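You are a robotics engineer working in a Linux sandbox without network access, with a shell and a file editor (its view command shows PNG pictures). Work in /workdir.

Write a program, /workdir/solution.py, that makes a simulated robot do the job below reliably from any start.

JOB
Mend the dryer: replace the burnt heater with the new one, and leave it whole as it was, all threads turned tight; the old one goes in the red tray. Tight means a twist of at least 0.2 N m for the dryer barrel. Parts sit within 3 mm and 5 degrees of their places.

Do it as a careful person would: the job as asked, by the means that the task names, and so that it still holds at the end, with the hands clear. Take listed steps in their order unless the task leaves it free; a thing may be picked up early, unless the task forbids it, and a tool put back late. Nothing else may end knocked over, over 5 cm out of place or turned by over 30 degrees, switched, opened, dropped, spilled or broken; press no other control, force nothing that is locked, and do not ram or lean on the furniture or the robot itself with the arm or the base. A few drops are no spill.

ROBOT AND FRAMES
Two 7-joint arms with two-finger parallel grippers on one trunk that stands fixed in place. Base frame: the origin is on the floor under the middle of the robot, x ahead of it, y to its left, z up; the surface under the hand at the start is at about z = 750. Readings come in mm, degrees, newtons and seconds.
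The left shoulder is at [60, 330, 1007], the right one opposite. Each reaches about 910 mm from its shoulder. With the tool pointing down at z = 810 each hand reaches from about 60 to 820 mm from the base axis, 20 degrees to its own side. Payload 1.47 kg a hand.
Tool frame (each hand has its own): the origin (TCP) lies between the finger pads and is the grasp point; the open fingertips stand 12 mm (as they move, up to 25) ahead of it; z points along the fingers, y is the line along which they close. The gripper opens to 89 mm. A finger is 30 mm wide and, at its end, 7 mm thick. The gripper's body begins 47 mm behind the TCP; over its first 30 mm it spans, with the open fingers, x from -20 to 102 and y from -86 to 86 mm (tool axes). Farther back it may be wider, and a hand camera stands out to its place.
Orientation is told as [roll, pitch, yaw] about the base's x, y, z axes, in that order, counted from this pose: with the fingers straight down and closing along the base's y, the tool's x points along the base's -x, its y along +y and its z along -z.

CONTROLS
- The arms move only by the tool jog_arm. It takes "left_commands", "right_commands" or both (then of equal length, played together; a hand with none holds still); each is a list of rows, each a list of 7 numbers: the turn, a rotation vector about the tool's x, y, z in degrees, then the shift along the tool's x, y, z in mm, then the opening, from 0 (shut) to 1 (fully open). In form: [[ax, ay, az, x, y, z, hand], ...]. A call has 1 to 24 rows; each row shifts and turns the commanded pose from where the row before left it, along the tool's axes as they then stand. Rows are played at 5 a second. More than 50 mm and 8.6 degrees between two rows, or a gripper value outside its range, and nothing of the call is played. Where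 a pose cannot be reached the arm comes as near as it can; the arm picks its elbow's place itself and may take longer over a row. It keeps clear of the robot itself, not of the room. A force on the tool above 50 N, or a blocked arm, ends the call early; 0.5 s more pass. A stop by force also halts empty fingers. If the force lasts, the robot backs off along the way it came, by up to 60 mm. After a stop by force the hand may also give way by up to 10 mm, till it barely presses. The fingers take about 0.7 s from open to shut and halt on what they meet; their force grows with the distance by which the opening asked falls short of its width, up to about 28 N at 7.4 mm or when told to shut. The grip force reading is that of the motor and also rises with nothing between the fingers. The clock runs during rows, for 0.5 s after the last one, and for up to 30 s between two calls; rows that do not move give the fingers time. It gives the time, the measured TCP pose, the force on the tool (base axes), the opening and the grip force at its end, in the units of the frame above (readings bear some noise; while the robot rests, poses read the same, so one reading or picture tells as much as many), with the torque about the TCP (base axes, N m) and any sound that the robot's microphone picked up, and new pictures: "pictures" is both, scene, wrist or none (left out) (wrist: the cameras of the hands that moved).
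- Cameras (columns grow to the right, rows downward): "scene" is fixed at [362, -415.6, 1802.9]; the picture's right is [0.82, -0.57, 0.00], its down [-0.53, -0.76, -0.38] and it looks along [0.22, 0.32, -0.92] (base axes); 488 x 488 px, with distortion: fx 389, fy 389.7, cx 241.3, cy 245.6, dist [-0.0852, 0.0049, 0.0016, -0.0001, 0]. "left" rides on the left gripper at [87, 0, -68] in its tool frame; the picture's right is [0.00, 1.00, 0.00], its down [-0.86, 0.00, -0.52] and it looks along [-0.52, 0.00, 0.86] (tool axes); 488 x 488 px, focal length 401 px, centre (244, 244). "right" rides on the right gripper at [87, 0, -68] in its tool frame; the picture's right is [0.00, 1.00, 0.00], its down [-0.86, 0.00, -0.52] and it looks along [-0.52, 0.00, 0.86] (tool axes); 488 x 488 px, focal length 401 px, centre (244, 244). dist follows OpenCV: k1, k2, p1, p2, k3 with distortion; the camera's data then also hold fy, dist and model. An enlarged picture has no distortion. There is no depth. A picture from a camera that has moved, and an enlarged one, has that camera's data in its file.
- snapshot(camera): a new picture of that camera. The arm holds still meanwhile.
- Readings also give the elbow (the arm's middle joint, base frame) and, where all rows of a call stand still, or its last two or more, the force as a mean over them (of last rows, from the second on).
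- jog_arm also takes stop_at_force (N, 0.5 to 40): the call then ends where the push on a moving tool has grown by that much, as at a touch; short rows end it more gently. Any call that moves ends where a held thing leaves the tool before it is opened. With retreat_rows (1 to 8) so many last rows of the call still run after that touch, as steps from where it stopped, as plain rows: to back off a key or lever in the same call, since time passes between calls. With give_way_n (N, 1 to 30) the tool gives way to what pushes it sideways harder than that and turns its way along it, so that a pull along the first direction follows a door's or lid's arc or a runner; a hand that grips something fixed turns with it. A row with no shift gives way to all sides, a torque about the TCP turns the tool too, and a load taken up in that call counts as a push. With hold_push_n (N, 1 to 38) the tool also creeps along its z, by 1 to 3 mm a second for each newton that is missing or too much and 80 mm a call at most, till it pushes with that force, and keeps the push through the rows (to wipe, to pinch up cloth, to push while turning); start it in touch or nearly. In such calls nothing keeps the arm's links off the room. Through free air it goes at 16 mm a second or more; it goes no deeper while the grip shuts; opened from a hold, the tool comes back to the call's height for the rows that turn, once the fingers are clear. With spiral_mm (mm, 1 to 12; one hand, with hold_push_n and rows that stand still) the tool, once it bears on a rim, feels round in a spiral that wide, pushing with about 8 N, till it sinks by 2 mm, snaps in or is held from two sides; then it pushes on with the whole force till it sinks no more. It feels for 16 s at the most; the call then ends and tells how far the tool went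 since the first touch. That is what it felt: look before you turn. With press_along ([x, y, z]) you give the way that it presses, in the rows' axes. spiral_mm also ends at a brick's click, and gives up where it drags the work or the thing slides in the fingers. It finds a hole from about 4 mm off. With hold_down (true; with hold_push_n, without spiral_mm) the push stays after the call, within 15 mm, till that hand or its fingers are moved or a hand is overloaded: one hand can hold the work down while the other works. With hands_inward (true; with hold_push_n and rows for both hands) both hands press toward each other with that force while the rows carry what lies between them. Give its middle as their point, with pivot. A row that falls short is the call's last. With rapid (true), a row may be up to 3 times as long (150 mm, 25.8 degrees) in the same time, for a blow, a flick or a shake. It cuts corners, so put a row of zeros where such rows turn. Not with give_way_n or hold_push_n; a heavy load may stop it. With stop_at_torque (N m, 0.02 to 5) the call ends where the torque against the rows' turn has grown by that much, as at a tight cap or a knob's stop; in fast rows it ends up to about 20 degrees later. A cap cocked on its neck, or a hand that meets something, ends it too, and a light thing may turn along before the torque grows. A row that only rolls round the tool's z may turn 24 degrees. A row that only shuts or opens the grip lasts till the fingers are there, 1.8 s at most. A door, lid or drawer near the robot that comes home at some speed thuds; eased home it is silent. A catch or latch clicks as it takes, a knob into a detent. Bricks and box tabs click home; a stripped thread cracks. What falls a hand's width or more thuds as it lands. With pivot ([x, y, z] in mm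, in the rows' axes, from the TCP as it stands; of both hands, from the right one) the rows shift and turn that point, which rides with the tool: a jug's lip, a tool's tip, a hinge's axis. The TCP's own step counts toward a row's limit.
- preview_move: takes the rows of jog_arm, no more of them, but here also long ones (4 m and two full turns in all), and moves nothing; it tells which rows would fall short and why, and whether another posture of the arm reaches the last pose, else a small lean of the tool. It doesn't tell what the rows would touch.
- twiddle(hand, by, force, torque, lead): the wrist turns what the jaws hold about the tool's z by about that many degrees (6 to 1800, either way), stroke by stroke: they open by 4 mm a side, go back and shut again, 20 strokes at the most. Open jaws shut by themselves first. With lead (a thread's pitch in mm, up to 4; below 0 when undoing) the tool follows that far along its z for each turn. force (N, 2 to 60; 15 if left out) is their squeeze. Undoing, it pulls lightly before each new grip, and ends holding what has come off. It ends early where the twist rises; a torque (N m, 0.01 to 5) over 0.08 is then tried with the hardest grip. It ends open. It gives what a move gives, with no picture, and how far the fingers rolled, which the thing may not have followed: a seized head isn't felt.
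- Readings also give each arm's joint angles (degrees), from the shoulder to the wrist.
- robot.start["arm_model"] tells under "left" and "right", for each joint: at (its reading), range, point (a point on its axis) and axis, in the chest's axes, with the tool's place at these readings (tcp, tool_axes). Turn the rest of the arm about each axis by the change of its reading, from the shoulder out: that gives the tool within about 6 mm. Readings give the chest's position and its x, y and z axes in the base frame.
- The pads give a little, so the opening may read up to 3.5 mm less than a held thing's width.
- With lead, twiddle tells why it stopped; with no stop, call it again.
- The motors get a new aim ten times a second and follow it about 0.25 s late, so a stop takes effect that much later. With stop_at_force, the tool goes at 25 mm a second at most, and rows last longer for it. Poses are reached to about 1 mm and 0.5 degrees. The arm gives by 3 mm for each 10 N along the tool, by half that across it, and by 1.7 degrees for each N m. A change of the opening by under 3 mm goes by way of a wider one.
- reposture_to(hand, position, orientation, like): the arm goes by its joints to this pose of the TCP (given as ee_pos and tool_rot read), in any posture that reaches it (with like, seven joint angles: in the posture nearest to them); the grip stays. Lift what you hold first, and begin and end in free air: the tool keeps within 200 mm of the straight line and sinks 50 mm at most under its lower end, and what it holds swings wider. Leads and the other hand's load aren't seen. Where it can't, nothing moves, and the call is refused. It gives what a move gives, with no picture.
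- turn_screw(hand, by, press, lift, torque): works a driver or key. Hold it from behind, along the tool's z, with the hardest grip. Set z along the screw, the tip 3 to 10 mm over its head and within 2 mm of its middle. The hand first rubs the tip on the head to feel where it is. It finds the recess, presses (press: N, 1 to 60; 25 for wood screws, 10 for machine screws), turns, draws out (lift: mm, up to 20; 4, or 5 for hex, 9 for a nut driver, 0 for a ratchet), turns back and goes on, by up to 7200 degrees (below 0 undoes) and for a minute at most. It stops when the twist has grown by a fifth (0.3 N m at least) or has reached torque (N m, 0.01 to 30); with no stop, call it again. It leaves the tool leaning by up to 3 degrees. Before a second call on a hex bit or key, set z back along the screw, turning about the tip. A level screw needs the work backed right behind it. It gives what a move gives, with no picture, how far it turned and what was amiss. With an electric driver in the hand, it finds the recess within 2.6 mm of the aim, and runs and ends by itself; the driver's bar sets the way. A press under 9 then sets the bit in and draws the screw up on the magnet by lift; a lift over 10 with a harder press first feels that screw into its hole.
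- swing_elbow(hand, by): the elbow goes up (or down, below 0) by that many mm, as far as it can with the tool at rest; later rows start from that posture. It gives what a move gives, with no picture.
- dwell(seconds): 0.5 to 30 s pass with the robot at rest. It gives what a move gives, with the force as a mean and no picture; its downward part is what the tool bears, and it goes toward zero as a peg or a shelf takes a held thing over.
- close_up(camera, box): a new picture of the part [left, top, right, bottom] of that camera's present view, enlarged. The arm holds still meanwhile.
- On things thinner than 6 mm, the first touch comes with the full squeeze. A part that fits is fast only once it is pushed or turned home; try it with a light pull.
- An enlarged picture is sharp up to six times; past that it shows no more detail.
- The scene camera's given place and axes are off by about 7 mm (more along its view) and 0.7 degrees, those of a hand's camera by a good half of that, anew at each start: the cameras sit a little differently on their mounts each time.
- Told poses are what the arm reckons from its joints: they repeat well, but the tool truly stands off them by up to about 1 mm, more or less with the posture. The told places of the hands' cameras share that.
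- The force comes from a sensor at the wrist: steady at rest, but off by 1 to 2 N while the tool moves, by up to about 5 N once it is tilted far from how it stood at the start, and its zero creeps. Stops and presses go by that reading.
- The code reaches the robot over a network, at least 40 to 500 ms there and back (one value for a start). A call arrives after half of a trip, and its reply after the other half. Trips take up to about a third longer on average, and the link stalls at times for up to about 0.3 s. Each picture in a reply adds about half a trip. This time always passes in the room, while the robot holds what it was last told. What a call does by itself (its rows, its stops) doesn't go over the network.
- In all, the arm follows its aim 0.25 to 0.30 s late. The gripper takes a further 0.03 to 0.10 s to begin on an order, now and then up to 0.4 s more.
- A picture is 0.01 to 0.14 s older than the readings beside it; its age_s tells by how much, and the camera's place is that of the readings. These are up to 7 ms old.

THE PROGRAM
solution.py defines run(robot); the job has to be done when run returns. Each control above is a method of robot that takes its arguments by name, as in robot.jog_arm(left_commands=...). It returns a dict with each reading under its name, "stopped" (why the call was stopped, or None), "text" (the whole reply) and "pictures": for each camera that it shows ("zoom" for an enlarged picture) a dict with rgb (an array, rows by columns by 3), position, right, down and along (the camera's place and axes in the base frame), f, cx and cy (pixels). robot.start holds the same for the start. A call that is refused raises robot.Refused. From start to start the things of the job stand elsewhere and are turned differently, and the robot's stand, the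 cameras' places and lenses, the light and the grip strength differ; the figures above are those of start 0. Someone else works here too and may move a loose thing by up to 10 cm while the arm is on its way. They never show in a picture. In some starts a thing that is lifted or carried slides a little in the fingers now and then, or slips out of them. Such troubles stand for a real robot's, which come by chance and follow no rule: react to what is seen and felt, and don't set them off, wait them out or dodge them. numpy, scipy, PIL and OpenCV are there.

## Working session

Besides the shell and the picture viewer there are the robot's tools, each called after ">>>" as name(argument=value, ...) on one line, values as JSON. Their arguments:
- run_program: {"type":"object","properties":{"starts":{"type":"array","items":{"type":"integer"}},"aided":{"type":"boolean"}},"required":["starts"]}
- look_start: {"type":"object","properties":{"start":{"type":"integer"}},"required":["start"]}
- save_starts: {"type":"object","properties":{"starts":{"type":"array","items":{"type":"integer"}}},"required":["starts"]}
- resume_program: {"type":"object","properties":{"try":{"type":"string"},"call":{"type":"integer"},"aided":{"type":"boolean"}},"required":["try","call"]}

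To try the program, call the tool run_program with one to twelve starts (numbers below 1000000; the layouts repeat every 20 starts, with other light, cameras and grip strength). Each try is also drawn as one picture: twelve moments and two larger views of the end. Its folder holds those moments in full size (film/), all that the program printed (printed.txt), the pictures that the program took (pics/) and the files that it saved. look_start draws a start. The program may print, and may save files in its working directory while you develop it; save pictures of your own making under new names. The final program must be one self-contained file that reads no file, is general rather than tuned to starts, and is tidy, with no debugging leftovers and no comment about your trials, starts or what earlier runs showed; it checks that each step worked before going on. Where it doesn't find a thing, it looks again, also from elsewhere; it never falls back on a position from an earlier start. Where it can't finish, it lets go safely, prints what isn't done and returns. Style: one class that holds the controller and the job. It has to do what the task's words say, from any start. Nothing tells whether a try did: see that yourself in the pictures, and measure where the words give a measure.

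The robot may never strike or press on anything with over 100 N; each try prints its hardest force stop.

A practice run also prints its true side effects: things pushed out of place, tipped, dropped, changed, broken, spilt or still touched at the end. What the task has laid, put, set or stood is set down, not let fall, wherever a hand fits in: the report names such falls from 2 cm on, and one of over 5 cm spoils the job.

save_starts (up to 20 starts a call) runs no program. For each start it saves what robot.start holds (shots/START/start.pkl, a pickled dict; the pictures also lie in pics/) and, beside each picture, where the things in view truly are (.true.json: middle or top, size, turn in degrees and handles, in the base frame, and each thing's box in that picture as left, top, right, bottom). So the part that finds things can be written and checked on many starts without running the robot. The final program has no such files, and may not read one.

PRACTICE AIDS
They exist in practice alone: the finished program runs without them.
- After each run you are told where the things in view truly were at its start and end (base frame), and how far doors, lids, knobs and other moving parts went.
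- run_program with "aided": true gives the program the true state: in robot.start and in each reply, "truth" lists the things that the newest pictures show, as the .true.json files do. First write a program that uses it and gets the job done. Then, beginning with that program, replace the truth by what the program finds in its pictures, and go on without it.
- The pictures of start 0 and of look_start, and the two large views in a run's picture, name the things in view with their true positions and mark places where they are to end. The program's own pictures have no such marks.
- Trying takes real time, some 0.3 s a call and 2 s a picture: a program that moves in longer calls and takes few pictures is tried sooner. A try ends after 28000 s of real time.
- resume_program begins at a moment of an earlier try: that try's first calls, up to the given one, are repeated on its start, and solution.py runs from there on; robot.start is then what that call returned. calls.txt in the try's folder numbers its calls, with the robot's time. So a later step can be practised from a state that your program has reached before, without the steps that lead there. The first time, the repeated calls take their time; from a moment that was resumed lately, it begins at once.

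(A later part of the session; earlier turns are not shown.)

```bash
cd /workdir; cat > show.py <<'E'
import json,pickle,sys
for s in range(20):
    T={}
    for c in ['scene','left','right']:
        for t in json.load(open(f'shots/{s}/pics/000_{c}.true.json'))['things']:
            T.setdefault((t['name'],'top' in t),t)
    st=pickle.load(open(f'shots/{s}/start.pkl','rb'))
    print('---',s,st['left_ee_pos'],st['right_ee_pos'],st['chest position'], st['pictures']['scene']['position'])
    for k,t in T.items():
        print('   ',{a:b for a,b in t.items() if a!='box'})
E
python3 show.py; python3 -c "
import pickle
st=pickle.load(open('shots/0/start.pkl','rb'))
for k,v in st.items():
    if k!='pictures': print(k,v)
print({k:(v if k!='rgb' else v.shape) for k,v in st['pictures']['scene'].items()})
"
```

```text
--- 0 [372.5, 121.4, 1099.1] [366.1, -138.9, 1092.8] [-0.0, -0.1, 1006.9] [ 362.  -415.6 1802.9]
    {'name': 'new heater', 'centre': [507.0, 184.0, 779.0], 'size': [47.0, 45.0, 48.0], 'yaw': -28.0, 'tilt': 15, 'foot_top_z': [749.0, 810.0]}
    {'name': 'front grille', 'centre': [480.0, 15.0, 874.0], 'size': [47.0, 47.0, 16.0], 'yaw': -90.0, 'tilt': 0, 'foot_top_z': [866.0, 882.0]}
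    {'name': 'dryer barrel', 'centre': [480.0, 15.0, 849.0], 'size': [57.0, 56.0, 90.0], 'yaw': -90.0, 'tilt': 0, 'foot_top_z': [804.0, 894.0]}
    {'name': 'dryer nozzle', 'centre': [480.0, 15.0, 903.0], 'size': [56.0, 55.0, 34.0], 'yaw': -90.0, 'tilt': 0, 'foot_top_z': [886.0, 920.0]}
    {'name': 'red tray', 'top': [551.0, -240.0, 754.0], 'size': [134.0, 104.0], 'yaw': -97.0}
    {'name': 'spare dryer body', 'centre': [480.0, -44.0, 793.0], 'size': [183.0, 66.0, 70.0], 'yaw': -90.0, 'tilt': 0, 'foot_top_z': [758.0, 828.0]}
    {'name': 'dryer jig', 'centre': [480.0, -30.0, 775.0], 'size': [210.0, 120.0, 50.0], 'yaw': -90.0, 'tilt': 0, 'foot_top_z': [750.0, 800.0]}
    {'name': 'red tray', 'centre': [551.0, -240.0, 765.0], 'size': [140.0, 110.0, 30.0], 'yaw': -97.0, 'tilt': 0, 'foot_top_z': [750.0, 780.0]}
    {'name': 'heater board', 'centre': [552.0, 246.0, 754.0], 'size': [110.0, 110.0, 8.0], 'yaw': -99.0, 'tilt': 0, 'foot_top_z': [750.0, 758.0]}
    {'name': 'spray trigger', 'centre': [736.0, -30.0, 917.0], 'handles': [[742.0, -29.0, 908.0]], 'moves': 'turns', 'axis': [-0.26, 0.97, 0.0], 'pivot': [732.0, -31.0, 935.0], 'now': -0.0, 'shut_open': [0.0, 20.0]}
--- 1 [387.5, 56.6, 1067.7] [378.8, -265.1, 1087.8] [0.2, -0.0, 1006.9] [ 245.1 -345.2 1813.7]
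    {'name': 'new heater', 'centre': [571.0, 146.0, 782.0], 'size': [47.0, 45.0, 48.0], 'yaw': 157.0, 'tilt': 0, 'foot_top_z': [758.0, 806.0]}
    {'name': 'front grille', 'centre': [480.0, -85.0, 874.0], 'size': [47.0, 47.0, 16.0], 'yaw': -90.0, 'tilt': 0, 'foot_top_z': [866.0, 882.0]}
    {'name': 'dryer barrel', 'centre': [480.0, -85.0, 849.0], 'size': [57.0, 56.0, 90.0], 'yaw': -90.0, 'tilt': 0, 'foot_top_z': [804.0, 894.0]}
    {'name': 'dryer nozzle', 'centre': [480.0, -85.0, 903.0], 'size': [56.0, 55.0, 34.0], 'yaw': -90.0, 'tilt': 0, 'foot_top_z': [886.0, 920.0]}
    {'name': 'red tray', 'top': [548.0, -334.0, 754.0], 'size': [134.0, 104.0], 'yaw': -81.0}
    {'name': 'spare dryer body', 'centre': [480.0, -144.0, 793.0], 'size': [183.0, 66.0, 70.0], 'yaw': -90.0, 'tilt': 0, 'foot_top_z': [758.0, 828.0]}
    {'name': 'heater board', 'centre': [518.0, 120.0, 754.0], 'size': [110.0, 110.0, 8.0], 'yaw': -104.0, 'tilt': 0, 'foot_top_z': [750.0, 758.0]}
    {'name': 'dryer jig', 'centre': [480.0, -130.0, 775.0], 'size': [210.0, 120.0, 50.0], 'yaw': -90.0, 'tilt': 0, 'foot_top_z': [750.0, 800.0]}
    {'name': 'red tray', 'centre': [548.0, -334.0, 765.0], 'size': [140.0, 110.0, 30.0], 'yaw': -81.0, 'tilt': 0, 'foot_top_z': [750.0, 780.0]}
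    {'name': 'spray trigger', 'centre': [736.0, -130.0, 917.0], 'handles': [[742.0, -129.0, 908.0]], 'moves': 'turns', 'axis': [-0.26, 0.97, 0.0], 'pivot': [732.0, -131.0, 935.0], 'now': -0.0, 'shut_open': [0.0, 20.0]}
--- 2 [378.6, 100.3, 1111.6] [441.9, -216.3, 1097.9] [0.0, 0.1, 1006.8] [  35.4 -415.6 2088.3]
    {'name': 'new heater', 'centre': [418.0, 86.0, 774.0], 'size': [47.0, 45.0, 48.0], 'yaw': 86.0, 'tilt': 0, 'foot_top_z': [750.0, 798.0]}
    {'name': 'front grille', 'centre': [480.0, -35.0, 874.0], 'size': [47.0, 47.0, 16.0], 'yaw': -90.0, 'tilt': 0, 'foot_top_z': [866.0, 882.0]}
    {'name': 'dryer barrel', 'centre': [480.0, -35.0, 849.0], 'size': [57.0, 56.0, 90.0], 'yaw': -90.0, 'tilt': 0, 'foot_top_z': [804.0, 894.0]}
    {'name': 'dryer nozzle', 'centre': [480.0, -35.0, 903.0], 'size': [56.0, 55.0, 34.0], 'yaw': -90.0, 'tilt': 0, 'foot_top_z': [886.0, 920.0]}
    {'name': 'red tray', 'top': [551.0, -298.0, 754.0], 'size': [134.0, 104.0], 'yaw': -86.0}
    {'name': 'spare dryer body', 'centre': [480.0, -94.0, 793.0], 'size': [183.0, 66.0, 70.0], 'yaw': -90.0, 'tilt': 0, 'foot_top_z': [758.0, 828.0]}
    {'name': 'red tray', 'centre': [551.0, -298.0, 765.0], 'size': [140.0, 110.0, 30.0], 'yaw': -86.0, 'tilt': 0, 'foot_top_z': [750.0, 780.0]}
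    {'name': 'dryer jig', 'centre': [480.0, -80.0, 775.0], 'size': [210.0, 120.0, 50.0], 'yaw': -90.0, 'tilt': 0, 'foot_top_z': [750.0, 800.0]}
    {'name': 'spray trigger', 'centre': [736.0, -80.0, 917.0], 'handles': [[742.0, -79.0, 908.0]], 'moves': 'turns', 'axis': [-0.26, 0.97, 0.0], 'pivot': [732.0, -81.0, 935.0], 'now': -0.0, 'shut_open': [0.0, 20.0]}
    {'name': 'heater board', 'centre': [530.0, 191.0, 754.0], 'size': [110.0, 110.0, 8.0], 'yaw': -74.0, 'tilt': 0, 'foot_top_z': [750.0, 758.0]}
    {'name': 'spray bottle', 'centre': [715.0, -86.0, 853.0], 'size': [67.0, 43.0, 199.0], 'yaw': -165.0, 'tilt': 0, 'foot_top_z': [754.0, 953.0]}
--- 3 [361.5, 150.8, 1116.9] [334.0, -202.8, 1165.5] [0.1, 0.1, 1007.0] [ 262.8 -132.1 1797.9]
    {'name': 'new heater', 'centre': [686.0, 120.0, 774.0], 'size': [47.0, 45.0, 48.0], 'yaw': 115.0, 'tilt': 0, 'foot_top_z': [750.0, 798.0]}
    {'name': 'front grille', 'centre': [580.0, -35.0, 874.0], 'size': [47.0, 47.0, 16.0], 'yaw': -90.0, 'tilt': 0, 'foot_top_z': [866.0, 882.0]}
    {'name': 'dryer barrel', 'centre': [580.0, -35.0, 849.0], 'size': [57.0, 56.0, 90.0], 'yaw': -90.0, 'tilt': 0, 'foot_top_z': [804.0, 894.0]}
    {'name': 'dryer nozzle', 'centre': [580.0, -35.0, 903.0], 'size': [56.0, 55.0, 34.0], 'yaw': -90.0, 'tilt': 0, 'foot_top_z': [886.0, 920.0]}
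    {'name': 'red tray', 'top': [652.0, -310.0, 754.0], 'size': [134.0, 104.0], 'yaw': -91.0}
    {'name': 'heater board', 'centre': [590.0, 178.0, 754.0], 'size': [110.0, 110.0, 8.0], 'yaw': -96.0, 'tilt': 0, 'foot_top_z': [750.0, 758.0]}
    {'name': 'spare dryer body', 'centre': [580.0, -94.0, 793.0], 'size': [183.0, 66.0, 70.0], 'yaw': -90.0, 'tilt': 0, 'foot_top_z': [758.0, 828.0]}
--- 4 [374.0, 116.6, 1169.6] [417.6, -259.4, 1073.9] [0.0, -0.2, 1006.8] [ 268.8 -221.7 1886.1]
    {'name': 'new heater', 'centre': [479.0, 238.0, 782.0], 'size': [47.0, 45.0, 48.0], 'yaw': 174.0, 'tilt': 0, 'foot_top_z': [758.0, 806.0]}
    {'name': 'front grille', 'centre': [430.0, -35.0, 874.0], 'size': [47.0, 47.0, 16.0], 'yaw': -90.0, 'tilt': 0, 'foot_top_z': [866.0, 882.0]}
    {'name': 'dryer barrel', 'centre': [430.0, -35.0, 849.0], 'size': [57.0, 56.0, 90.0], 'yaw': -90.0, 'tilt': 0, 'foot_top_z': [804.0, 894.0]}
    {'name': 'dryer nozzle', 'centre': [430.0, -35.0, 903.0], 'size': [56.0, 55.0, 34.0], 'yaw': -90.0, 'tilt': 0, 'foot_top_z': [886.0, 920.0]}
    {'name': 'red tray', 'top': [501.0, -287.0, 754.0], 'size': [134.0, 104.0], 'yaw': -87.0}
    {'name': 'red tray', 'centre': [501.0, -287.0, 765.0], 'size': [140.0, 110.0, 30.0], 'yaw': -87.0, 'tilt': 0, 'foot_top_z': [750.0, 780.0]}
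    {'name': 'spare dryer body', 'centre': [430.0, -94.0, 793.0], 'size': [183.0, 66.0, 70.0], 'yaw': -90.0, 'tilt': 0, 'foot_top_z': [758.0, 828.0]}
    {'name': 'spray trigger', 'centre': [686.0, -80.0, 917.0], 'handles': [[692.0, -79.0, 908.0]], 'moves': 'turns', 'axis': [-0.26, 0.97, 0.0], 'pivot': [682.0, -81.0, 935.0], 'now': -0.0, 'shut_open': [0.0, 20.0]}
    {'name': 'dryer jig', 'centre': [430.0, -80.0, 775.0], 'size': [210.0, 120.0, 50.0], 'yaw': -90.0, 'tilt': 0, 'foot_top_z': [750.0, 800.0]}
    {'name': 'spray bottle', 'centre': [665.0, -86.0, 853.0], 'size': [67.0, 43.0, 199.0], 'yaw': -165.0, 'tilt': 0, 'foot_top_z': [754.0, 953.0]}
    {'name': 'mug', 'centre': [610.0, -545.0, 792.0], 'size': [108.0, 74.0, 85.0], 'yaw': -125.0, 'tilt': 0, 'foot_top_z': [750.0, 835.0], 'handles': [[581.0, -586.0, 800.0]]}
    {'name': 'middle desk drawer', 'centre': [470.0, -252.0, 628.0], 'handles': [[256.0, -252.0, 652.0]], 'moves': 'slides', 'axis': [-1.0, 0.0, 0.0], 'now': 0.0, 'shut_open': [0.0, 350.0]}
--- 5 [365.2, 142.2, 1090.0] [371.0, -125.1, 1128.1] [0.0, -0.0, 1007.1] [ 465.4 -117.9 1859.9]
    {'name': 'new heater', 'centre': [573.0, 175.0, 774.0], 'size': [47.0, 45.0, 48.0], 'yaw': 142.0, 'tilt': 0, 'foot_top_z': [750.0, 798.0]}
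    {'name': 'front grille', 'centre': [630.0, 15.0, 874.0], 'size': [47.0, 47.0, 16.0], 'yaw': -90.0, 'tilt': 0, 'foot_top_z': [866.0, 882.0]}
    {'name': 'dryer barrel', 'centre': [630.0, 15.0, 849.0], 'size': [57.0, 56.0, 90.0], 'yaw': -90.0, 'tilt': 0, 'foot_top_z': [804.0, 894.0]}
    {'name': 'dryer nozzle', 'centre': [630.0, 15.0, 903.0], 'size': [56.0, 55.0, 34.0], 'yaw': -90.0, 'tilt': 0, 'foot_top_z': [886.0, 920.0]}
    {'name': 'red tray', 'top': [716.0, -241.0, 754.0], 'size': [134.0, 104.0], 'yaw': -96.0}
    {'name': 'spare dryer body', 'centre': [630.0, -44.0, 793.0], 'size': [183.0, 66.0, 70.0], 'yaw': -90.0, 'tilt': 0, 'foot_top_z': [758.0, 828.0]}
--- 6 [402.2, 227.7, 1065.2] [362.3, -148.6, 1131.4] [0.1, 0.1, 1007.0] [ 175.8   78.5 1779.1]
    {'name': 'new heater', 'centre': [587.0, 245.0, 782.0], 'size': [47.0, 45.0, 48.0], 'yaw': -76.0, 'tilt': 0, 'foot_top_z': [758.0, 806.0]}
    {'name': 'front grille', 'centre': [480.0, 65.0, 874.0], 'size': [47.0, 47.0, 16.0], 'yaw': -90.0, 'tilt': 0, 'foot_top_z': [866.0, 882.0]}
    {'name': 'dryer barrel', 'centre': [480.0, 65.0, 849.0], 'size': [57.0, 56.0, 90.0], 'yaw': -90.0, 'tilt': 0, 'foot_top_z': [804.0, 894.0]}
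    {'name': 'dryer nozzle', 'centre': [480.0, 65.0, 903.0], 'size': [56.0, 55.0, 34.0], 'yaw': -90.0, 'tilt': 0, 'foot_top_z': [886.0, 920.0]}
    {'name': 'burnt heater', 'centre': [480.0, 65.0, 838.0], 'size': [47.0, 45.0, 48.0], 'yaw': -90.0, 'tilt': 0, 'foot_top_z': [814.0, 862.0]}
    {'name': 'red tray', 'top': [549.0, -198.0, 754.0], 'size': [134.0, 104.0], 'yaw': -97.0}
    {'name': 'spare dryer body', 'centre': [480.0, 6.0, 793.0], 'size': [183.0, 66.0, 70.0], 'yaw': -90.0, 'tilt': 0, 'foot_top_z': [758.0, 828.0]}
    {'name': 'heater board', 'centre': [545.0, 262.0, 754.0], 'size': [110.0, 110.0, 8.0], 'yaw': -85.0, 'tilt': 0, 'foot_top_z': [750.0, 758.0]}
    {'name': 'dryer jig', 'centre': [480.0, 20.0, 775.0], 'size': [210.0, 120.0, 50.0], 'yaw': -90.0, 'tilt': 0, 'foot_top_z': [750.0, 800.0]}
    {'name': 'red tray', 'centre': [549.0, -198.0, 765.0], 'size': [140.0, 110.0, 30.0], 'yaw': -97.0, 'tilt': 0, 'foot_top_z': [750.0, 780.0]}
--- 7 [382.0, 84.8, 1087.3] [404.5, -224.3, 1068.1] [0.0, -0.0, 1006.8] [ 360.3  123.7 1766.7]
    {'name': 'new heater', 'centre': [493.0, 106.0, 774.0], 'size': [47.0, 45.0, 48.0], 'yaw': -173.0, 'tilt': 0, 'foot_top_z': [750.0, 798.0]}
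    {'name': 'front grille', 'centre': [530.0, -35.0, 874.0], 'size': [47.0, 47.0, 16.0], 'yaw': -90.0, 'tilt': 0, 'foot_top_z': [866.0, 882.0]}
    {'name': 'dryer barrel', 'centre': [530.0, -35.0, 849.0], 'size': [57.0, 56.0, 90.0], 'yaw': -90.0, 'tilt': 0, 'foot_top_z': [804.0, 894.0]}
    {'name': 'dryer nozzle', 'centre': [530.0, -35.0, 903.0], 'size': [56.0, 55.0, 34.0], 'yaw': -90.0, 'tilt': 0, 'foot_top_z': [886.0, 920.0]}
    {'name': 'red tray', 'top': [586.0, -286.0, 754.0], 'size': [134.0, 104.0], 'yaw': -88.0}
    {'name': 'spare dryer body', 'centre': [530.0, -94.0, 793.0], 'size': [183.0, 66.0, 70.0], 'yaw': -90.0, 'tilt': 0, 'foot_top_z': [758.0, 828.0]}
    {'name': 'red tray', 'centre': [586.0, -286.0, 765.0], 'size': [140.0, 110.0, 30.0], 'yaw': -88.0, 'tilt': 0, 'foot_top_z': [750.0, 780.0]}
    {'name': 'dryer jig', 'centre': [530.0, -80.0, 775.0], 'size': [210.0, 120.0, 50.0], 'yaw': -90.0, 'tilt': 0, 'foot_top_z': [750.0, 800.0]}
    {'name': 'heater board', 'centre': [603.0, 243.0, 754.0], 'size': [110.0, 110.0, 8.0], 'yaw': -68.0, 'tilt': 0, 'foot_top_z': [750.0, 758.0]}
    {'name': 'spray trigger', 'centre': [786.0, -80.0, 917.0], 'handles': [[792.0, -79.0, 908.0]], 'moves': 'turns', 'axis': [-0.26, 0.97, 0.0], 'pivot': [782.0, -81.0, 935.0], 'now': -0.0, 'shut_open': [0.0, 20.0]}
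--- 8 [381.3, 88.9, 1149.0] [320.9, -224.7, 1141.5] [0.3, 0.1, 1006.9] [ 339.1  -33.8 1820.7]
    {'name': 'new heater', 'centre': [479.0, 73.0, 778.0], 'size': [47.0, 45.0, 48.0], 'yaw': 87.0, 'tilt': 10, 'foot_top_z': [748.0, 807.0]}
    {'name': 'front grille', 'centre': [480.0, -85.0, 874.0], 'size': [47.0, 47.0, 16.0], 'yaw': -90.0, 'tilt': 0, 'foot_top_z': [866.0, 882.0]}
    {'name': 'dryer barrel', 'centre': [480.0, -85.0, 849.0], 'size': [57.0, 56.0, 90.0], 'yaw': -90.0, 'tilt': 0, 'foot_top_z': [804.0, 894.0]}
    {'name': 'dryer nozzle', 'centre': [480.0, -85.0, 903.0], 'size': [56.0, 55.0, 34.0], 'yaw': -90.0, 'tilt': 0, 'foot_top_z': [886.0, 920.0]}
    {'name': 'burnt heater', 'centre': [480.0, -85.0, 838.0], 'size': [47.0, 45.0, 48.0], 'yaw': -90.0, 'tilt': 0, 'foot_top_z': [814.0, 862.0]}
    {'name': 'red tray', 'top': [545.0, -346.0, 754.0], 'size': [134.0, 104.0], 'yaw': -96.0}
    {'name': 'spare dryer body', 'centre': [480.0, -144.0, 793.0], 'size': [183.0, 66.0, 70.0], 'yaw': -90.0, 'tilt': 0, 'foot_top_z': [758.0, 828.0]}
    {'name': 'dryer jig', 'centre': [480.0, -130.0, 775.0], 'size': [210.0, 120.0, 50.0], 'yaw': -90.0, 'tilt': 0, 'foot_top_z': [750.0, 800.0]}
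    {'name': 'heater board', 'centre': [542.0, 150.0, 754.0], 'size': [110.0, 110.0, 8.0], 'yaw': -73.0, 'tilt': 0, 'foot_top_z': [750.0, 758.0]}
--- 9 [370.2, 127.3, 1106.8] [367.7, -135.5, 1107.0] [0.1, -0.1, 1007.1] [ 406.  -180.5 1851.7]
    {'name': 'new heater', 'centre': [522.0, 155.0, 774.0], 'size': [47.0, 45.0, 48.0], 'yaw': 50.0, 'tilt': 0, 'foot_top_z': [750.0, 798.0]}
    {'name': 'front grille', 'centre': [580.0, 15.0, 874.0], 'size': [47.0, 47.0, 16.0], 'yaw': -90.0, 'tilt': 0, 'foot_top_z': [866.0, 882.0]}
    {'name': 'dryer barrel', 'centre': [580.0, 15.0, 849.0], 'size': [57.0, 56.0, 90.0], 'yaw': -90.0, 'tilt': 0, 'foot_top_z': [804.0, 894.0]}
    {'name': 'dryer nozzle', 'centre': [580.0, 15.0, 903.0], 'size': [56.0, 55.0, 34.0], 'yaw': -90.0, 'tilt': 0, 'foot_top_z': [886.0, 920.0]}
    {'name': 'red tray', 'top': [654.0, -242.0, 754.0], 'size': [134.0, 104.0], 'yaw': -75.0}
    {'name': 'spare dryer body', 'centre': [580.0, -44.0, 793.0], 'size': [183.0, 66.0, 70.0], 'yaw': -90.0, 'tilt': 0, 'foot_top_z': [758.0, 828.0]}
    {'name': 'dryer jig', 'centre': [580.0, -30.0, 775.0], 'size': [210.0, 120.0, 50.0], 'yaw': -90.0, 'tilt': 0, 'foot_top_z': [750.0, 800.0]}
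    {'name': 'heater board', 'centre': [566.0, 273.0, 754.0], 'size': [110.0, 110.0, 8.0], 'yaw': -91.0, 'tilt': 0, 'foot_top_z': [750.0, 758.0]}
--- 10 [374.3, 115.4, 1140.7] [359.6, -154.4, 1094.3] [-0.0, -0.1, 1007.0] [ 322.3 -182.3 1845.8]
    {'name': 'new heater', 'centre': [498.0, 132.0, 780.0], 'size': [47.0, 45.0, 48.0], 'yaw': 111.0, 'tilt': 17, 'foot_top_z': [748.0, 812.0]}
    {'name': 'front grille', 'centre': [480.0, -35.0, 874.0], 'size': [47.0, 47.0, 16.0], 'yaw': -90.0, 'tilt': 0, 'foot_top_z': [866.0, 882.0]}
    {'name': 'dryer barrel', 'centre': [480.0, -35.0, 849.0], 'size': [57.0, 56.0, 90.0], 'yaw': -90.0, 'tilt': 0, 'foot_top_z': [804.0, 894.0]}
    {'name': 'dryer nozzle', 'centre': [480.0, -35.0, 903.0], 'size': [56.0, 55.0, 34.0], 'yaw': -90.0, 'tilt': 0, 'foot_top_z': [886.0, 920.0]}
< truncated lines 109-125 >
... 'axis': [-0.26, 0.97, 0.0], 'pivot': [732.0, -31.0, 935.0], 'now': -0.0, 'shut_open': [0.0, 20.0]}
--- 12 [342.3, 311.6, 1166.7] [385.2, -70.4, 1160.2] [-0.0, 0.1, 1006.9] [ 212.3  269.4 1886.5]
    {'name': 'new heater', 'centre': [535.0, 474.0, 774.0], 'size': [47.0, 45.0, 48.0], 'yaw': -149.0, 'tilt': 0, 'foot_top_z': [750.0, 798.0]}
    {'name': 'front grille', 'centre': [430.0, 115.0, 874.0], 'size': [47.0, 47.0, 16.0], 'yaw': -90.0, 'tilt': 0, 'foot_top_z': [866.0, 882.0]}
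    {'name': 'dryer barrel', 'centre': [430.0, 115.0, 849.0], 'size': [57.0, 56.0, 90.0], 'yaw': -90.0, 'tilt': 0, 'foot_top_z': [804.0, 894.0]}
    {'name': 'dryer nozzle', 'centre': [430.0, 115.0, 903.0], 'size': [56.0, 55.0, 34.0], 'yaw': -90.0, 'tilt': 0, 'foot_top_z': [886.0, 920.0]}
    {'name': 'red tray', 'top': [503.0, -145.0, 754.0], 'size': [134.0, 104.0], 'yaw': -82.0}
    {'name': 'spare dryer body', 'centre': [430.0, 56.0, 793.0], 'size': [183.0, 66.0, 70.0], 'yaw': -90.0, 'tilt': 0, 'foot_top_z': [758.0, 828.0]}
    {'name': 'red tray', 'centre': [503.0, -145.0, 765.0], 'size': [140.0, 110.0, 30.0], 'yaw': -82.0, 'tilt': 0, 'foot_top_z': [750.0, 780.0]}
    {'name': 'dryer jig', 'centre': [430.0, 70.0, 775.0], 'size': [210.0, 120.0, 50.0], 'yaw': -90.0, 'tilt': 0, 'foot_top_z': [750.0, 800.0]}
    {'name': 'heater board', 'centre': [477.0, 307.0, 754.0], 'size': [110.0, 110.0, 8.0], 'yaw': -68.0, 'tilt': 0, 'foot_top_z': [750.0, 758.0]}
--- 13 [358.8, 159.0, 1160.5] [362.4, -149.2, 1122.6] [0.0, 0.1, 1007.0] [ 165.3 -103.1 1863.3]
    {'name': 'new heater', 'centre': [574.0, 255.0, 774.0], 'size': [47.0, 45.0, 48.0], 'yaw': 98.0, 'tilt': 0, 'foot_top_z': [750.0, 798.0]}
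    {'name': 'front grille', 'centre': [430.0, -35.0, 874.0], 'size': [47.0, 47.0, 16.0], 'yaw': -90.0, 'tilt': 0, 'foot_top_z': [866.0, 882.0]}
    {'name': 'dryer barrel', 'centre': [430.0, -35.0, 849.0], 'size': [57.0, 56.0, 90.0], 'yaw': -90.0, 'tilt': 0, 'foot_top_z': [804.0, 894.0]}
    {'name': 'dryer nozzle', 'centre': [430.0, -35.0, 903.0], 'size': [56.0, 55.0, 34.0], 'yaw': -90.0, 'tilt': 0, 'foot_top_z': [886.0, 920.0]}
    {'name': 'burnt heater', 'centre': [430.0, -35.0, 838.0], 'size': [47.0, 45.0, 48.0], 'yaw': -90.0, 'tilt': 0, 'foot_top_z': [814.0, 862.0]}
    {'name': 'red tray', 'top': [493.0, -296.0, 754.0], 'size': [134.0, 104.0], 'yaw': -89.0}
    {'name': 'spare dryer body', 'centre': [430.0, -94.0, 793.0], 'size': [183.0, 66.0, 70.0], 'yaw': -90.0, 'tilt': 0, 'foot_top_z': [758.0, 828.0]}
    {'name': 'dryer jig', 'centre': [430.0, -80.0, 775.0], 'size': [210.0, 120.0, 50.0], 'yaw': -90.0, 'tilt': 0, 'foot_top_z': [750.0, 800.0]}
    {'name': 'heater board', 'centre': [423.0, 154.0, 754.0], 'size': [110.0, 110.0, 8.0], 'yaw': -66.0, 'tilt': 0, 'foot_top_z': [750.0, 758.0]}
    {'name': 'red tray', 'centre': [493.0, -296.0, 765.0], 'size': [140.0, 110.0, 30.0], 'yaw': -89.0, 'tilt': 0, 'foot_top_z': [750.0, 780.0]}
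    {'name': 'spray bottle', 'centre': [665.0, -86.0, 853.0], 'size': [67.0, 43.0, 199.0], 'yaw': -165.0, 'tilt': 0, 'foot_top_z': [754.0, 953.0]}
--- 14 [360.7, 152.3, 1155.6] [343.5, -188.2, 1125.5] [-0.1, -0.1, 1007.1] [ 289.8 -350.3 2202.2]
    {'name': 'new heater', 'centre': [565.0, 260.0, 778.0], 'size': [47.0, 45.0, 48.0], 'yaw': -156.0, 'tilt': 12, 'foot_top_z': [748.0, 808.0]}
    {'name': 'front grille', 'centre': [580.0, -35.0, 874.0], 'size': [47.0, 47.0, 16.0], 'yaw': -90.0, 'tilt': 0, 'foot_top_z': [866.0, 882.0]}
    {'name': 'dryer barrel', 'centre': [580.0, -35.0, 849.0], 'size': [57.0, 56.0, 90.0], 'yaw': -90.0, 'tilt': 0, 'foot_top_z': [804.0, 894.0]}
    {'name': 'dryer nozzle', 'centre': [580.0, -35.0, 903.0], 'size': [56.0, 55.0, 34.0], 'yaw': -90.0, 'tilt': 0, 'foot_top_z': [886.0, 920.0]}
    {'name': 'red tray', 'top': [664.0, -291.0, 754.0], 'size': [134.0, 104.0], 'yaw': -79.0}
    {'name': 'spare dryer body', 'centre': [580.0, -94.0, 793.0], 'size': [183.0, 66.0, 70.0], 'yaw': -90.0, 'tilt': 0, 'foot_top_z': [758.0, 828.0]}
--- 15 [441.9, 138.3, 1065.2] [342.1, -190.2, 1110.1] [0.1, 0.1, 1006.9] [ 313.7 -100.5 1817.2]
    {'name': 'new heater', 'centre': [445.0, 122.0, 774.0], 'size': [47.0, 45.0, 48.0], 'yaw': -164.0, 'tilt': 0, 'foot_top_z': [750.0, 798.0]}
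    {'name': 'front grille', 'centre': [480.0, 15.0, 874.0], 'size': [47.0, 47.0, 16.0], 'yaw': -90.0, 'tilt': 0, 'foot_top_z': [866.0, 882.0]}
    {'name': 'dryer barrel', 'centre': [480.0, 15.0, 849.0], 'size': [57.0, 56.0, 90.0], 'yaw': -90.0, 'tilt': 0, 'foot_top_z': [804.0, 894.0]}
    {'name': 'dryer nozzle', 'centre': [480.0, 15.0, 903.0], 'size': [56.0, 55.0, 34.0], 'yaw': -90.0, 'tilt': 0, 'foot_top_z': [886.0, 920.0]}
    {'name': 'burnt heater', 'centre': [480.0, 15.0, 838.0], 'size': [47.0, 45.0, 48.0], 'yaw': -90.0, 'tilt': 0, 'foot_top_z': [814.0, 862.0]}
    {'name': 'red tray', 'top': [562.0, -236.0, 754.0], 'size': [134.0, 104.0], 'yaw': -96.0}
    {'name': 'spare dryer body', 'centre': [480.0, -44.0, 793.0], 'size': [183.0, 66.0, 70.0], 'yaw': -90.0, 'tilt': 0, 'foot_top_z': [758.0, 828.0]}
    {'name': 'heater board', 'centre': [559.0, 228.0, 754.0], 'size': [110.0, 110.0, 8.0], 'yaw': -88.0, 'tilt': 0, 'foot_top_z': [750.0, 758.0]}
    {'name': 'dryer jig', 'centre': [480.0, -30.0, 775.0], 'size': [210.0, 120.0, 50.0], 'yaw': -90.0, 'tilt': 0, 'foot_top_z': [750.0, 800.0]}
    {'name': 'spray trigger', 'centre': [736.0, -30.0, 917.0], 'handles': [[742.0, -29.0, 908.0]], 'moves': 'turns', 'axis': [-0.26, 0.97, 0.0], 'pivot': [732.0, -31.0, 935.0], 'now': -0.0, 'shut_open': [0.0, 20.0]}
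    {'name': 'spray bottle', 'centre': [715.0, -36.0, 853.0], 'size': [67.0, 43.0, 199.0], 'yaw': -165.0, 'tilt': 0, 'foot_top_z': [754.0, 953.0]}
    {'name': 'red tray', 'centre': [562.0, -236.0, 765.0], 'size': [140.0, 110.0, 30.0], 'yaw': -96.0, 'tilt': 0, 'foot_top_z': [750.0, 780.0]}
    {'name': 'red cloth', 'centre': [732.0, 69.0, 761.0], 'corners': [[808.0, 36.0, 756.0], [798.0, 121.0, 759.0], [664.0, 106.0, 766.0], [659.0, 26.0, 757.0]], 'top_z': 780.0, 'own_corners': [[675.0, 14.0, 756.0], [659.0, 26.0, 757.0], [794.0, 29.0, 759.0], [808.0, 36.0, 756.0]], 'lies_open': 0.43}
--- 16 [429.3, 171.9, 1074.4] [363.2, -146.8, 1091.4] [0.0, -0.1, 1006.8] [ 377.   -53.5 1852.3]
    {'name': 'new heater', 'centre': [703.0, 251.0, 782.0], 'size': [47.0, 45.0, 48.0], 'yaw': 33.0, 'tilt': 0, 'foot_top_z': [758.0, 806.0]}
    {'name': 'front grille', 'centre': [630.0, -35.0, 874.0], 'size': [47.0, 47.0, 16.0], 'yaw': -90.0, 'tilt': 0, 'foot_top_z': [866.0, 882.0]}
    {'name': 'dryer barrel', 'centre': [630.0, -35.0, 849.0], 'size': [57.0, 56.0, 90.0], 'yaw': -90.0, 'tilt': 0, 'foot_top_z': [804.0, 894.0]}
    {'name': 'dryer nozzle', 'centre': [630.0, -35.0, 903.0], 'size': [56.0, 55.0, 34.0], 'yaw': -90.0, 'tilt': 0, 'foot_top_z': [886.0, 920.0]}
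    {'name': 'burnt heater', 'centre': [630.0, -35.0, 838.0], 'size': [47.0, 45.0, 48.0], 'yaw': -90.0, 'tilt': 0, 'foot_top_z': [814.0, 862.0]}
    {'name': 'red tray', 'top': [684.0, -289.0, 754.0], 'size': [134.0, 104.0], 'yaw': -88.0}
    {'name': 'spare dryer body', 'centre': [630.0, -94.0, 793.0], 'size': [183.0, 66.0, 70.0], 'yaw': -90.0, 'tilt': 0, 'foot_top_z': [758.0, 828.0]}
    {'name': 'heater board', 'centre': [709.0, 220.0, 754.0], 'size': [110.0, 110.0, 8.0], 'yaw': -70.0, 'tilt': 0, 'foot_top_z': [750.0, 758.0]}
    {'name': 'dryer jig', 'centre': [630.0, -80.0, 775.0], 'size': [210.0, 120.0, 50.0], 'yaw': -90.0, 'tilt': 0, 'foot_top_z': [750.0, 800.0]}
--- 17 [360.1, 152.9, 1136.9] [351.0, -174.6, 1113.7] [0.0, 0.1, 1007.0] [ 421.2    6.6 1812. ]
    {'name': 'new heater', 'centre': [698.0, 79.0, 774.0], 'size': [47.0, 45.0, 48.0], 'yaw': 90.0, 'tilt': 0, 'foot_top_z': [750.0, 798.0]}
    {'name': 'front grille', 'centre': [580.0, -35.0, 874.0], 'size': [47.0, 47.0, 16.0], 'yaw': -90.0, 'tilt': 0, 'foot_top_z': [866.0, 882.0]}
    {'name': 'dryer barrel', 'centre': [580.0, -35.0, 849.0], 'size': [57.0, 56.0, 90.0], 'yaw': -90.0, 'tilt': 0, 'foot_top_z': [804.0, 894.0]}
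    {'name': 'dryer nozzle', 'centre': [580.0, -35.0, 903.0], 'size': [56.0, 55.0, 34.0], 'yaw': -90.0, 'tilt': 0, 'foot_top_z': [886.0, 920.0]}
    {'name': 'burnt heater', 'centre': [580.0, -35.0, 838.0], 'size': [47.0, 45.0, 48.0], 'yaw': -90.0, 'tilt': 0, 'foot_top_z': [814.0, 862.0]}
    {'name': 'red tray', 'top': [654.0, -295.0, 754.0], 'size': [134.0, 104.0], 'yaw': -70.0}
    {'name': 'spare dryer body', 'centre': [580.0, -94.0, 793.0], 'size': [183.0, 66.0, 70.0], 'yaw': -90.0, 'tilt': 0, 'foot_top_z': [758.0, 828.0]}
    {'name': 'dryer jig', 'centre': [580.0, -80.0, 775.0], 'size': [210.0, 120.0, 50.0], 'yaw': -90.0, 'tilt': 0, 'foot_top_z': [750.0, 800.0]}
--- 18 [370.1, 128.4, 1079.5] [357.6, -159.5, 1117.2] [0.0, -0.0, 1006.8] [ 378.9 -820.2 1587.8]
    {'name': 'new heater', 'centre': [485.0, 277.0, 778.0], 'size': [47.0, 45.0, 48.0], 'yaw': 30.0, 'tilt': 12, 'foot_top_z': [748.0, 808.0]}
    {'name': 'front grille', 'centre': [430.0, -35.0, 874.0], 'size': [47.0, 47.0, 16.0], 'yaw': -90.0, 'tilt': 0, 'foot_top_z': [866.0, 882.0]}
    {'name': 'dryer barrel', 'centre': [430.0, -35.0, 849.0], 'size': [57.0, 56.0, 90.0], 'yaw': -90.0, 'tilt': 0, 'foot_top_z': [804.0, 894.0]}
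    {'name': 'dryer nozzle', 'centre': [430.0, -35.0, 903.0], 'size': [56.0, 55.0, 34.0], 'yaw': -90.0, 'tilt': 0, 'foot_top_z': [886.0, 920.0]}
    {'name': 'red tray', 'top': [494.0, -306.0, 754.0], 'size': [134.0, 104.0], 'yaw': -95.0}
    {'name': 'heater board', 'centre': [453.0, 208.0, 754.0], 'size': [110.0, 110.0, 8.0], 'yaw': -120.0, 'tilt': 0, 'foot_top_z': [750.0, 758.0]}
    {'name': 'spare dryer body', 'centre': [430.0, -94.0, 793.0], 'size': [183.0, 66.0, 70.0], 'yaw': -90.0, 'tilt': 0, 'foot_top_z': [758.0, 828.0]}
    {'name': 'dryer jig', 'centre': [430.0, -80.0, 775.0], 'size': [210.0, 120.0, 50.0], 'yaw': -90.0, 'tilt': 0, 'foot_top_z': [750.0, 800.0]}
    {'name': 'spray trigger', 'centre': [686.0, -80.0, 917.0], 'handles': [[692.0, -79.0, 908.0]], 'moves': 'turns', 'axis': [-0.26, 0.97, 0.0], 'pivot': [682.0, -81.0, 935.0], 'now': -0.0, 'shut_open': [0.0, 20.0]}
    {'name': 'red tray', 'centre': [494.0, -306.0, 765.0], 'size': [140.0, 110.0, 30.0], 'yaw': -95.0, 'tilt': 0, 'foot_top_z': [750.0, 780.0]}
    {'name': 'spray bottle', 'centre': [665.0, -86.0, 853.0], 'size': [67.0, 43.0, 199.0], 'yaw': -165.0, 'tilt': 0, 'foot_top_z': [754.0, 953.0]}
--- 19 [356.8, 161.7, 1116.6] [370.2, -127.7, 1103.6] [-0.1, 0.0, 1007.1] [ 250.4  -56.3 1828.4]
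    {'name': 'new heater', 'centre': [632.0, 329.0, 779.0], 'size': [47.0, 45.0, 48.0], 'yaw': -136.0, 'tilt': 14, 'foot_top_z': [749.0, 809.0]}
    {'name': 'front grille', 'centre': [530.0, 65.0, 874.0], 'size': [47.0, 47.0, 16.0], 'yaw': -90.0, 'tilt': 0, 'foot_top_z': [866.0, 882.0]}
    {'name': 'dryer barrel', 'centre': [530.0, 65.0, 849.0], 'size': [57.0, 56.0, 90.0], 'yaw': -90.0, 'tilt': 0, 'foot_top_z': [804.0, 894.0]}
    {'name': 'dryer nozzle', 'centre': [530.0, 65.0, 903.0], 'size': [56.0, 55.0, 34.0], 'yaw': -90.0, 'tilt': 0, 'foot_top_z': [886.0, 920.0]}
    {'name': 'red tray', 'top': [600.0, -202.0, 754.0], 'size': [134.0, 104.0], 'yaw': -89.0}
    {'name': 'spare dryer body', 'centre': [530.0, 6.0, 793.0], 'size': [183.0, 66.0, 70.0], 'yaw': -90.0, 'tilt': 0, 'foot_top_z': [758.0, 828.0]}
    {'name': 'dryer jig', 'centre': [530.0, 20.0, 775.0], 'size': [210.0, 120.0, 50.0], 'yaw': -90.0, 'tilt': 0, 'foot_top_z': [750.0, 800.0]}
    {'name': 'red tray', 'centre': [600.0, -202.0, 765.0], 'size': [140.0, 110.0, 30.0], 'yaw': -89.0, 'tilt': 0, 'foot_top_z': [750.0, 780.0]}
    {'name': 'heater board', 'centre': [558.0, 292.0, 754.0], 'size': [110.0, 110.0, 8.0], 'yaw': -121.0, 'tilt': 0, 'foot_top_z': [750.0, 758.0]}
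stopped None
text clock: 0.0
left_ee_pos: [372.5, 121.4, 1099.1]
left_tool_rot: [0.0, 0.0, 0.0]
left_force: [0.0, 0.0, 0.0]
left_moment: [0.0, 0.0, 0.0]
left_gripper_width: 88.7
left_finger_force: 0.1
left_joint angles: [56.1, -20.8, -17.9, 114.8, -6.3, 85.1, -140.2]
left_elbow: [41.1, 385.9, 1299.0]
right_ee_pos: [366.1, -138.9, 1092.8]
right_tool_rot: [0.1, 0.2, 0.0]
right_force: [0.0, 0.0, 0.0]
right_moment: [0.0, 0.0, 0.0]
right_gripper_width: 88.7
right_finger_force: 0.1
right_joint angles: [57.4, -24.3, -19.9, 118.3, -7.9, 84.8, -140.1]
right_elbow: [34.0, -403.0, 1294.0]
chest position: [-0.0, -0.1, 1006.9]
chest axes: [[1.0, 0.0, 0.0], [0.0, 1.0, 0.0], [0.0, 0.0, 1.0]]
clock 0.0
left_ee_pos [372.5, 121.4, 1099.1]
left_tool_rot [0.0, 0.0, 0.0]
left_force [0.0, 0.0, 0.0]
left_moment [0.0, 0.0, 0.0]
left_gripper_width 88.7
left_finger_force 0.1
left_joint angles [56.1, -20.8, -17.9, 114.8, -6.3, 85.1, -140.2]
left_elbow [41.1, 385.9, 1299.0]
right_ee_pos [366.1, -138.9, 1092.8]
right_tool_rot [0.1, 0.2, 0.0]
right_force [0.0, 0.0, 0.0]
right_moment [0.0, 0.0, 0.0]
right_gripper_width 88.7
right_finger_force 0.1
right_joint angles [57.4, -24.3, -19.9, 118.3, -7.9, 84.8, -140.1]
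right_elbow [34.0, -403.0, 1294.0]
chest position [-0.0, -0.1, 1006.9]
chest axes [[1.0, 0.0, 0.0], [0.0, 1.0, 0.0], [0.0, 0.0, 1.0]]
arm_model {'left': {'at': [56.1, -20.77, -17.89, 114.81, -6.3, 85.07, -140.15], 'range': [[-175.0, 175.0], [-116.0, 118.0], [-175.0, 175.0], [-3.0, 181.0], [-175.0, 175.0], [-95.0, 178.0], [-175.0, 175.0]], 'point': [[60.0, 330.0, 0.0], [60.0, 330.0, 0.0], [2.0, 416.2, 274.0], [41.5, 386.5, 291.7], [314.0, 170.1, 339.0], [314.0, 170.1, 339.0], [372.3, 121.4, 242.0]], 'axis': [[0.0, 0.0, -1.0], [0.83, 0.5577, 0.0], [0.1978, -0.2944, -0.935], [0.6297, 0.7692, -0.1089], [-0.7649, 0.6384, 0.086], [0.6408, 0.7677, 0.0003], [-0.0002, -0.0003, 1.0]], 'slides': [False, False, False, False, False, False, False], 'tcp': [372.4, 121.5, 92.2], 'tool_axes': [[-1.0, 0.0001, -0.0002], [0.0001, 1.0, 0.0003], [0.0002, 0.0003, -1.0]]}, 'right': {'at': [57.42, -24.26, -19.89, 118.26, -7.86, 84.83, -140.12], 'range': [[-175.0, 175.0], [-116.0, 118.0], [-175.0, 175.0], [-3.0, 181.0], [-175.0, 175.0], [-95.0, 178.0], [-175.0, 175.0]], 'point': [[60.0, -330.0, 0.0], [60.0, -330.0, 0.0], [-4.8, -431.4, 267.1], [34.5, -403.1, 287.4], [308.4, -188.2, 332.6], [308.4, -188.2, 332.6], [366.5, -139.2, 235.5]], 'axis': [[0.0, 0.0, 1.0], [-0.8427, 0.5384, 0.0], [-0.2212, -0.3462, 0.9117], [-0.6254, 0.7677, 0.1398], [0.7639, 0.6389, -0.0913], [-0.6413, 0.7673, 0.0036], [-0.0031, 0.002, -1.0]], 'slides': [False, False, False, False, False, False, False], 'tcp': [366.0, -138.9, 85.7], 'tool_axes': [[-1.0, -0.0001, 0.0031], [-0.0001, 1.0, 0.002], [-0.0031, 0.002, -1.0]]}}
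{'position': array([ 362. , -415.6, 1802.9]), 'right': array([ 0.8202, -0.5721,  0.    ]), 'down': array([-0.5281, -0.7572, -0.3843]), 'along': array([ 0.2199,  0.3152, -0.9232]), 'f': 389.0, 'cx': 241.3, 'cy': 245.6, 'fy': 389.7, 'dist': array([-0.0852,  0.0049,  0.0016, -0.0001,  0.    ]), 'model': 'radial', 'age_s': 0.099, 'rgb': (488, 488, 3)}
```

```bash
cd /workdir; python3 -c "
import pickle,numpy as np,cv2
for cam in ['scene','left','right']:
    ims=[pickle.load(open(f'shots/{s}/start.pkl','rb'))['pictures'][cam]['rgb'] for s in range(20)]
    M=np.vstack([np.hstack(ims[r*5:r*5+5]) for r in range(4)])
    cv2.imwrite(f'm_{cam}.jpg',M[...,::-1],[1,92])
"
```

```text
(no output)
```

View /workdir/m_scene.jpg

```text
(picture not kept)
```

View /workdir/m_left.jpg

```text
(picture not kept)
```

```bash
cd /workdir; cat > lib.py <<'E'
import numpy as np, cv2, pickle, json
from scipy.spatial.transform import Rotation as Rot
R0=np.diag([-1.,1.,-1.])
def Rm(rpy): return Rot.from_euler('xyz',rpy,degrees=True).as_matrix()@R0
class X:
    def __init__(s,robot):
        s.r=robot; s.last=robot.start; s.n=0
        s.p={h:np.array(s.last[h+'_ee_pos'],float) for h in('left','right')}
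        s.R={h:Rm(s.last[h+'_tool_rot']) for h in('left','right')}
        s.g={h:min(1,s.last[h+'_gripper_width']/88.7) for h in('left','right')}
        s.T={}; s.note(s.last)
    def note(s,o):
        s.last=o
        tr=o.get('truth')
        if tr:
            if isinstance(tr,dict): tr=tr.get('things',tr)
            for t in tr:
                if 'centre' in t: s.T[t['name']]=t
        return o
    def sync(s,h):
        s.p[h]=np.array(s.last[h+'_ee_pos'],float); s.R[h]=Rm(s.last[h+'_tool_rot'])
    def say(s,h,tag=''):
        o=s.last
        print(tag,'t',o['clock'],o[h+'_ee_pos'],o[h+'_tool_rot'],'F',o[h+'_force'],'M',o[h+'_moment'],'w',o[h+'_gripper_width'],o[h+'_finger_force'],'J',o[h+'_joint angles'],'STOP' if o['stopped'] else '',o['stopped'] or '')
        ex=[l for l in o['text'].split('\n') if not l.startswith(('left_','right_','chest','clock','truth'))]
        if ex: print('    ',ex)
    def move(s,h,p=None,rpy=None,g=None,step=40,ang=8,hold=0,tag='',**kw):
        p=s.p[h] if p is None else np.array(p,float)
        R=s.R[h] if rpy is None else (Rm(rpy) if np.ndim(rpy)==1 else rpy)
        if g is not None: s.g[h]=g
        rv=Rot.from_matrix(s.R[h].T@R).as_rotvec(degrees=True)
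        n=int(max(1,np.ceil(np.linalg.norm(p-s.p[h])/step),np.ceil(np.linalg.norm(rv)/ang)))
        d=(p-s.p[h])/n; Rc=s.R[h].copy(); rows=[]
        dR=Rot.from_rotvec(rv/n,degrees=True).as_matrix()
        for i in range(n):
            rows.append([*map(float,rv/n),*map(float,Rc.T@d),s.g[h]]); Rc=Rc@dR
        rows+=[[0,0,0,0,0,0,s.g[h]]]*hold
        for i in range(0,len(rows),24):
            o=s.note(s.r.jog_arm(**{h+'_commands':rows[i:i+24]},**kw))
            if o['stopped']: break
        s.p[h]=p; s.R[h]=R
        if o['stopped'] or 'hold_push_n' in kw or 'give_way_n' in kw: s.sync(h)
        s.say(h,tag or 'move')
        return o
    def save(s,pic,name):
        cv2.imwrite(name+'.png',pic['rgb'][...,::-1]); pickle.dump((pic,s.T,{k:v for k,v in s.last.items() if k!='pictures'}),open(name+'.pkl','wb'))
    def snap(s,cam,name):
        o=s.note(s.r.snapshot(camera=cam)); s.save(o['pictures'][cam],name); return o['pictures'][cam]
    def zoom(s,cam,box,name):
        o=s.note(s.r.close_up(camera=cam,box=[int(b) for b in box])); s.save(o['pictures']['zoom'],name); return o['pictures']['zoom']
    def campix(s,h,P):
        R=Rm(s.last[h+'_tool_rot']); c=np.array(s.last[h+'_ee_pos'])+R@[87,0,-68]
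        v=R.T@(np.array(P,float)-c)
        z=v@[-.516,0,.8565]
        return 244+401*v[1]/z, 244+401*(v@[-.8565,0,-.516])/z, z
    def zoomat(s,h,P,size,name):
        u,v,z=s.campix(h,P); r=401*size/2/z
        u=np.clip(u,r,488-r); v=np.clip(v,r,488-r)
        return s.zoom(h,[u-r,v-r,u+r,v+r],name)
E
cat > mk.sh <<'E'
#!/bin/bash
cat lib.py $1 > solution.py
E
chmod +x mk.sh
cat > e1.py <<'E'
def run(robot):
    x=X(robot)
    print(robot.start.get('truth'))
    x.zoom('scene',[230,20,440,175],'card')
    x.zoom('scene',[232,45,332,110],'card12')
    x.zoom('scene',[330,40,435,110],'card34')
    x.zoom('scene',[232,100,332,170],'card56')
    x.zoom('scene',[325,95,430,165],'card78')
    D=np.array(x.T['dryer nozzle']['centre']); H=np.array(x.T['new heater']['centre'])
    x.move('left',[D[0]-20,D[1],1020],[0,0,0])
    x.snap('left','d1'); x.zoomat('left',[D[0],D[1],870],130,'d1z')
    x.move('left',[D[0]+87,D[1],1050],[0,0,0])
    x.snap('left','d2'); x.zoomat('left',[D[0],D[1],920],70,'d2z')
    x.move('left',[H[0],H[1],980],[0,0,0])
    x.move('left',[H[0],H[1],870],[0,0,0])
    x.snap('left','h1'); x.zoomat('left',H,90,'h1z')
    x.move('left',[H[0]-50,H[1],860],[0,-30,0])
    x.snap('left','h2'); x.zoomat('left',H,90,'h2z')
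    x.move('left',[H[0]-100,H[1]+50,1000],[0,0,0])
    x.move('left',[D[0]-60,D[1]+70,900],[0,-30,-50])
    x.snap('left','d3'); x.zoomat('left',[D[0],D[1],850],170,'d3z')
E
./mk.sh e1.py
```

```text
(no output)
```

>>> run_program(starts=[3], aided=true)

```text
start 3: the program crashed; ended at 3 s after 7 calls; force stops 0; side effects: none; picture: runs/002_start3/film.png
truly, at the start (base frame, mm): new heater middle [686.0, 120.0, 774.0], turned 115.0 degrees; front grille middle [580.0, -35.0, 874.0], turned -90.0 degrees; dryer barrel middle [580.0, -35.0, 849.0], turned -90.0 degrees; dryer nozzle middle [580.0, -35.0, 903.0], turned -90.0 degrees; red tray top [652.0, -310.0, 754.0], turned -91.0 degrees; heater board middle [590.0, 178.0, 754.0], turned -96.0 degrees; spare dryer body middle [580.0, -94.0, 793.0], turned -90.0 degrees
truly, at the end (base frame, mm): new heater middle [686.0, 120.0, 774.0], turned 115.0 degrees; heat shield middle [580.0, -35.0, 844.0], turned -90.0 degrees; front grille middle [580.0, -35.0, 874.0], turned -90.0 degrees; dryer barrel middle [580.0, -35.0, 849.0], turned -90.0 degrees; dryer nozzle middle [580.0, -35.0, 903.0], turned -90.0 degrees; red tray top [652.0, -310.0, 754.0], turned -91.0 degrees; spare dryer body middle [580.0, -94.0, 793.0], turned -90.0 degrees; dryer jig middle [580.0, -80.0, 775.0], turned -90.0 degrees; spray bottle middle [815.0, -86.0, 853.0], turned -165.0 degrees; heater board middle [590.0, 178.0, 754.0], turned -96.0 degrees; red cloth middle [832.0, 19.0, 761.0], its own corners [[775.0, -36.0, 756.0], [759.0, -24.0, 757.0], [894.0, -21.0, 759.0], [908.0, -14.0, 756.0]], 43% lying open; red tray middle [652.0, -310.0, 765.0], turned -91.0 degrees; tray middle [860.0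, -17.0, 759.0], turned -93.0 degrees; kettle switch middle [978.0, 84.0, 947.0], turned to 0.0 degrees (shut 0.0, open 14.0)
truly, parts that move: kettle switch turns from 0 (shut) to 14 (open) degrees: 0 at the start, 0 to 0 on the way, 0 at the end
[{'name': 'new heater', 'centre': [686.0, 120.0, 774.0], 'size': [47.0, 45.0, 48.0], 'yaw': 115.0, 'tilt': 0, 'foot_top_z': [750.0, 798.0]}, {'name': 'front grille', 'centre': [580.0, -35.0, 874.0], 'size': [47.0, 47.0, 16.0], 'yaw': -90.0, 'tilt': 0, 'foot_top_z': [866.0, 882.0]}, {'name': 'dryer barrel', 'centre': [580.0, -35.0, 849.0], 'size': [57.0, 56.0, 90.0], 'yaw': -90.0, 'tilt': 0, 'foot_top_z': [804.0, 894.0]}, {'name': 'dryer nozzle', 'centre': [580.0, -35.0, 903.0], 'size': [56.0, 55.0, 34.0], 'yaw': -90.0, 'tilt': 0, 'foot_top_z': [886.0, 920.0]}, {'name': 'red tray', 'top': [652.0, -310.0, 754.0], 'size': [134.0, 104.0], 'yaw': -91.0}, {'name': 'heater board', 'centre': [590.0, 178.0, 754.0], 'size': [110.0, 110.0, 8.0], 'yaw': -96.0, 'tilt': 0, 'foot_top_z': [750.0, 758.0]}, {'name': 'spare dryer body', 'centre': [580.0, -94.0, 793.0], 'size': [183.0, 66.0, 70.0], 'yaw': -90.0, 'tilt': 0, 'foot_top_z': [758.0, 828.0]}]
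move t 2.7 [561.1, -35.4, 1020.3] [0.1, 0.1, 0.2] F [0.0, 0.1, 0.2] M [-0.03, -0.01, 0.0] w 88.8 0.0 J [42.4, 31.1, -9.7, 66.1, 4.9, 83.4, -146.3]  
     ["left joints allow a turn about the tool's z of: [30.0, -340.0]"]
Traceback (most recent call last):
  File "solution.py", line 70, in run
    x.snap('left','d1'); x.zoomat('left',[D[0],D[1],870],130,'d1z')
                         ~~~~~~~~^^^^^^^^^^^^^^^^^^^^^^^^^^^^^^^^^^
  File "solution.py", line 57, in zoomat
    u,v,z=s.campix(h,P); r=401*size/2/z
          ~~~~~~~~^^^^^
  File "solution.py", line 52, in campix
    R=Rm(s.last[h+'_tool_rot']); c=np.array(s.last[h+'_ee_pos'])+R@[87,0,-68]
         ~~~~~~^^^^^^^^^^^^^^^
KeyError: 'left_tool_rot'
```

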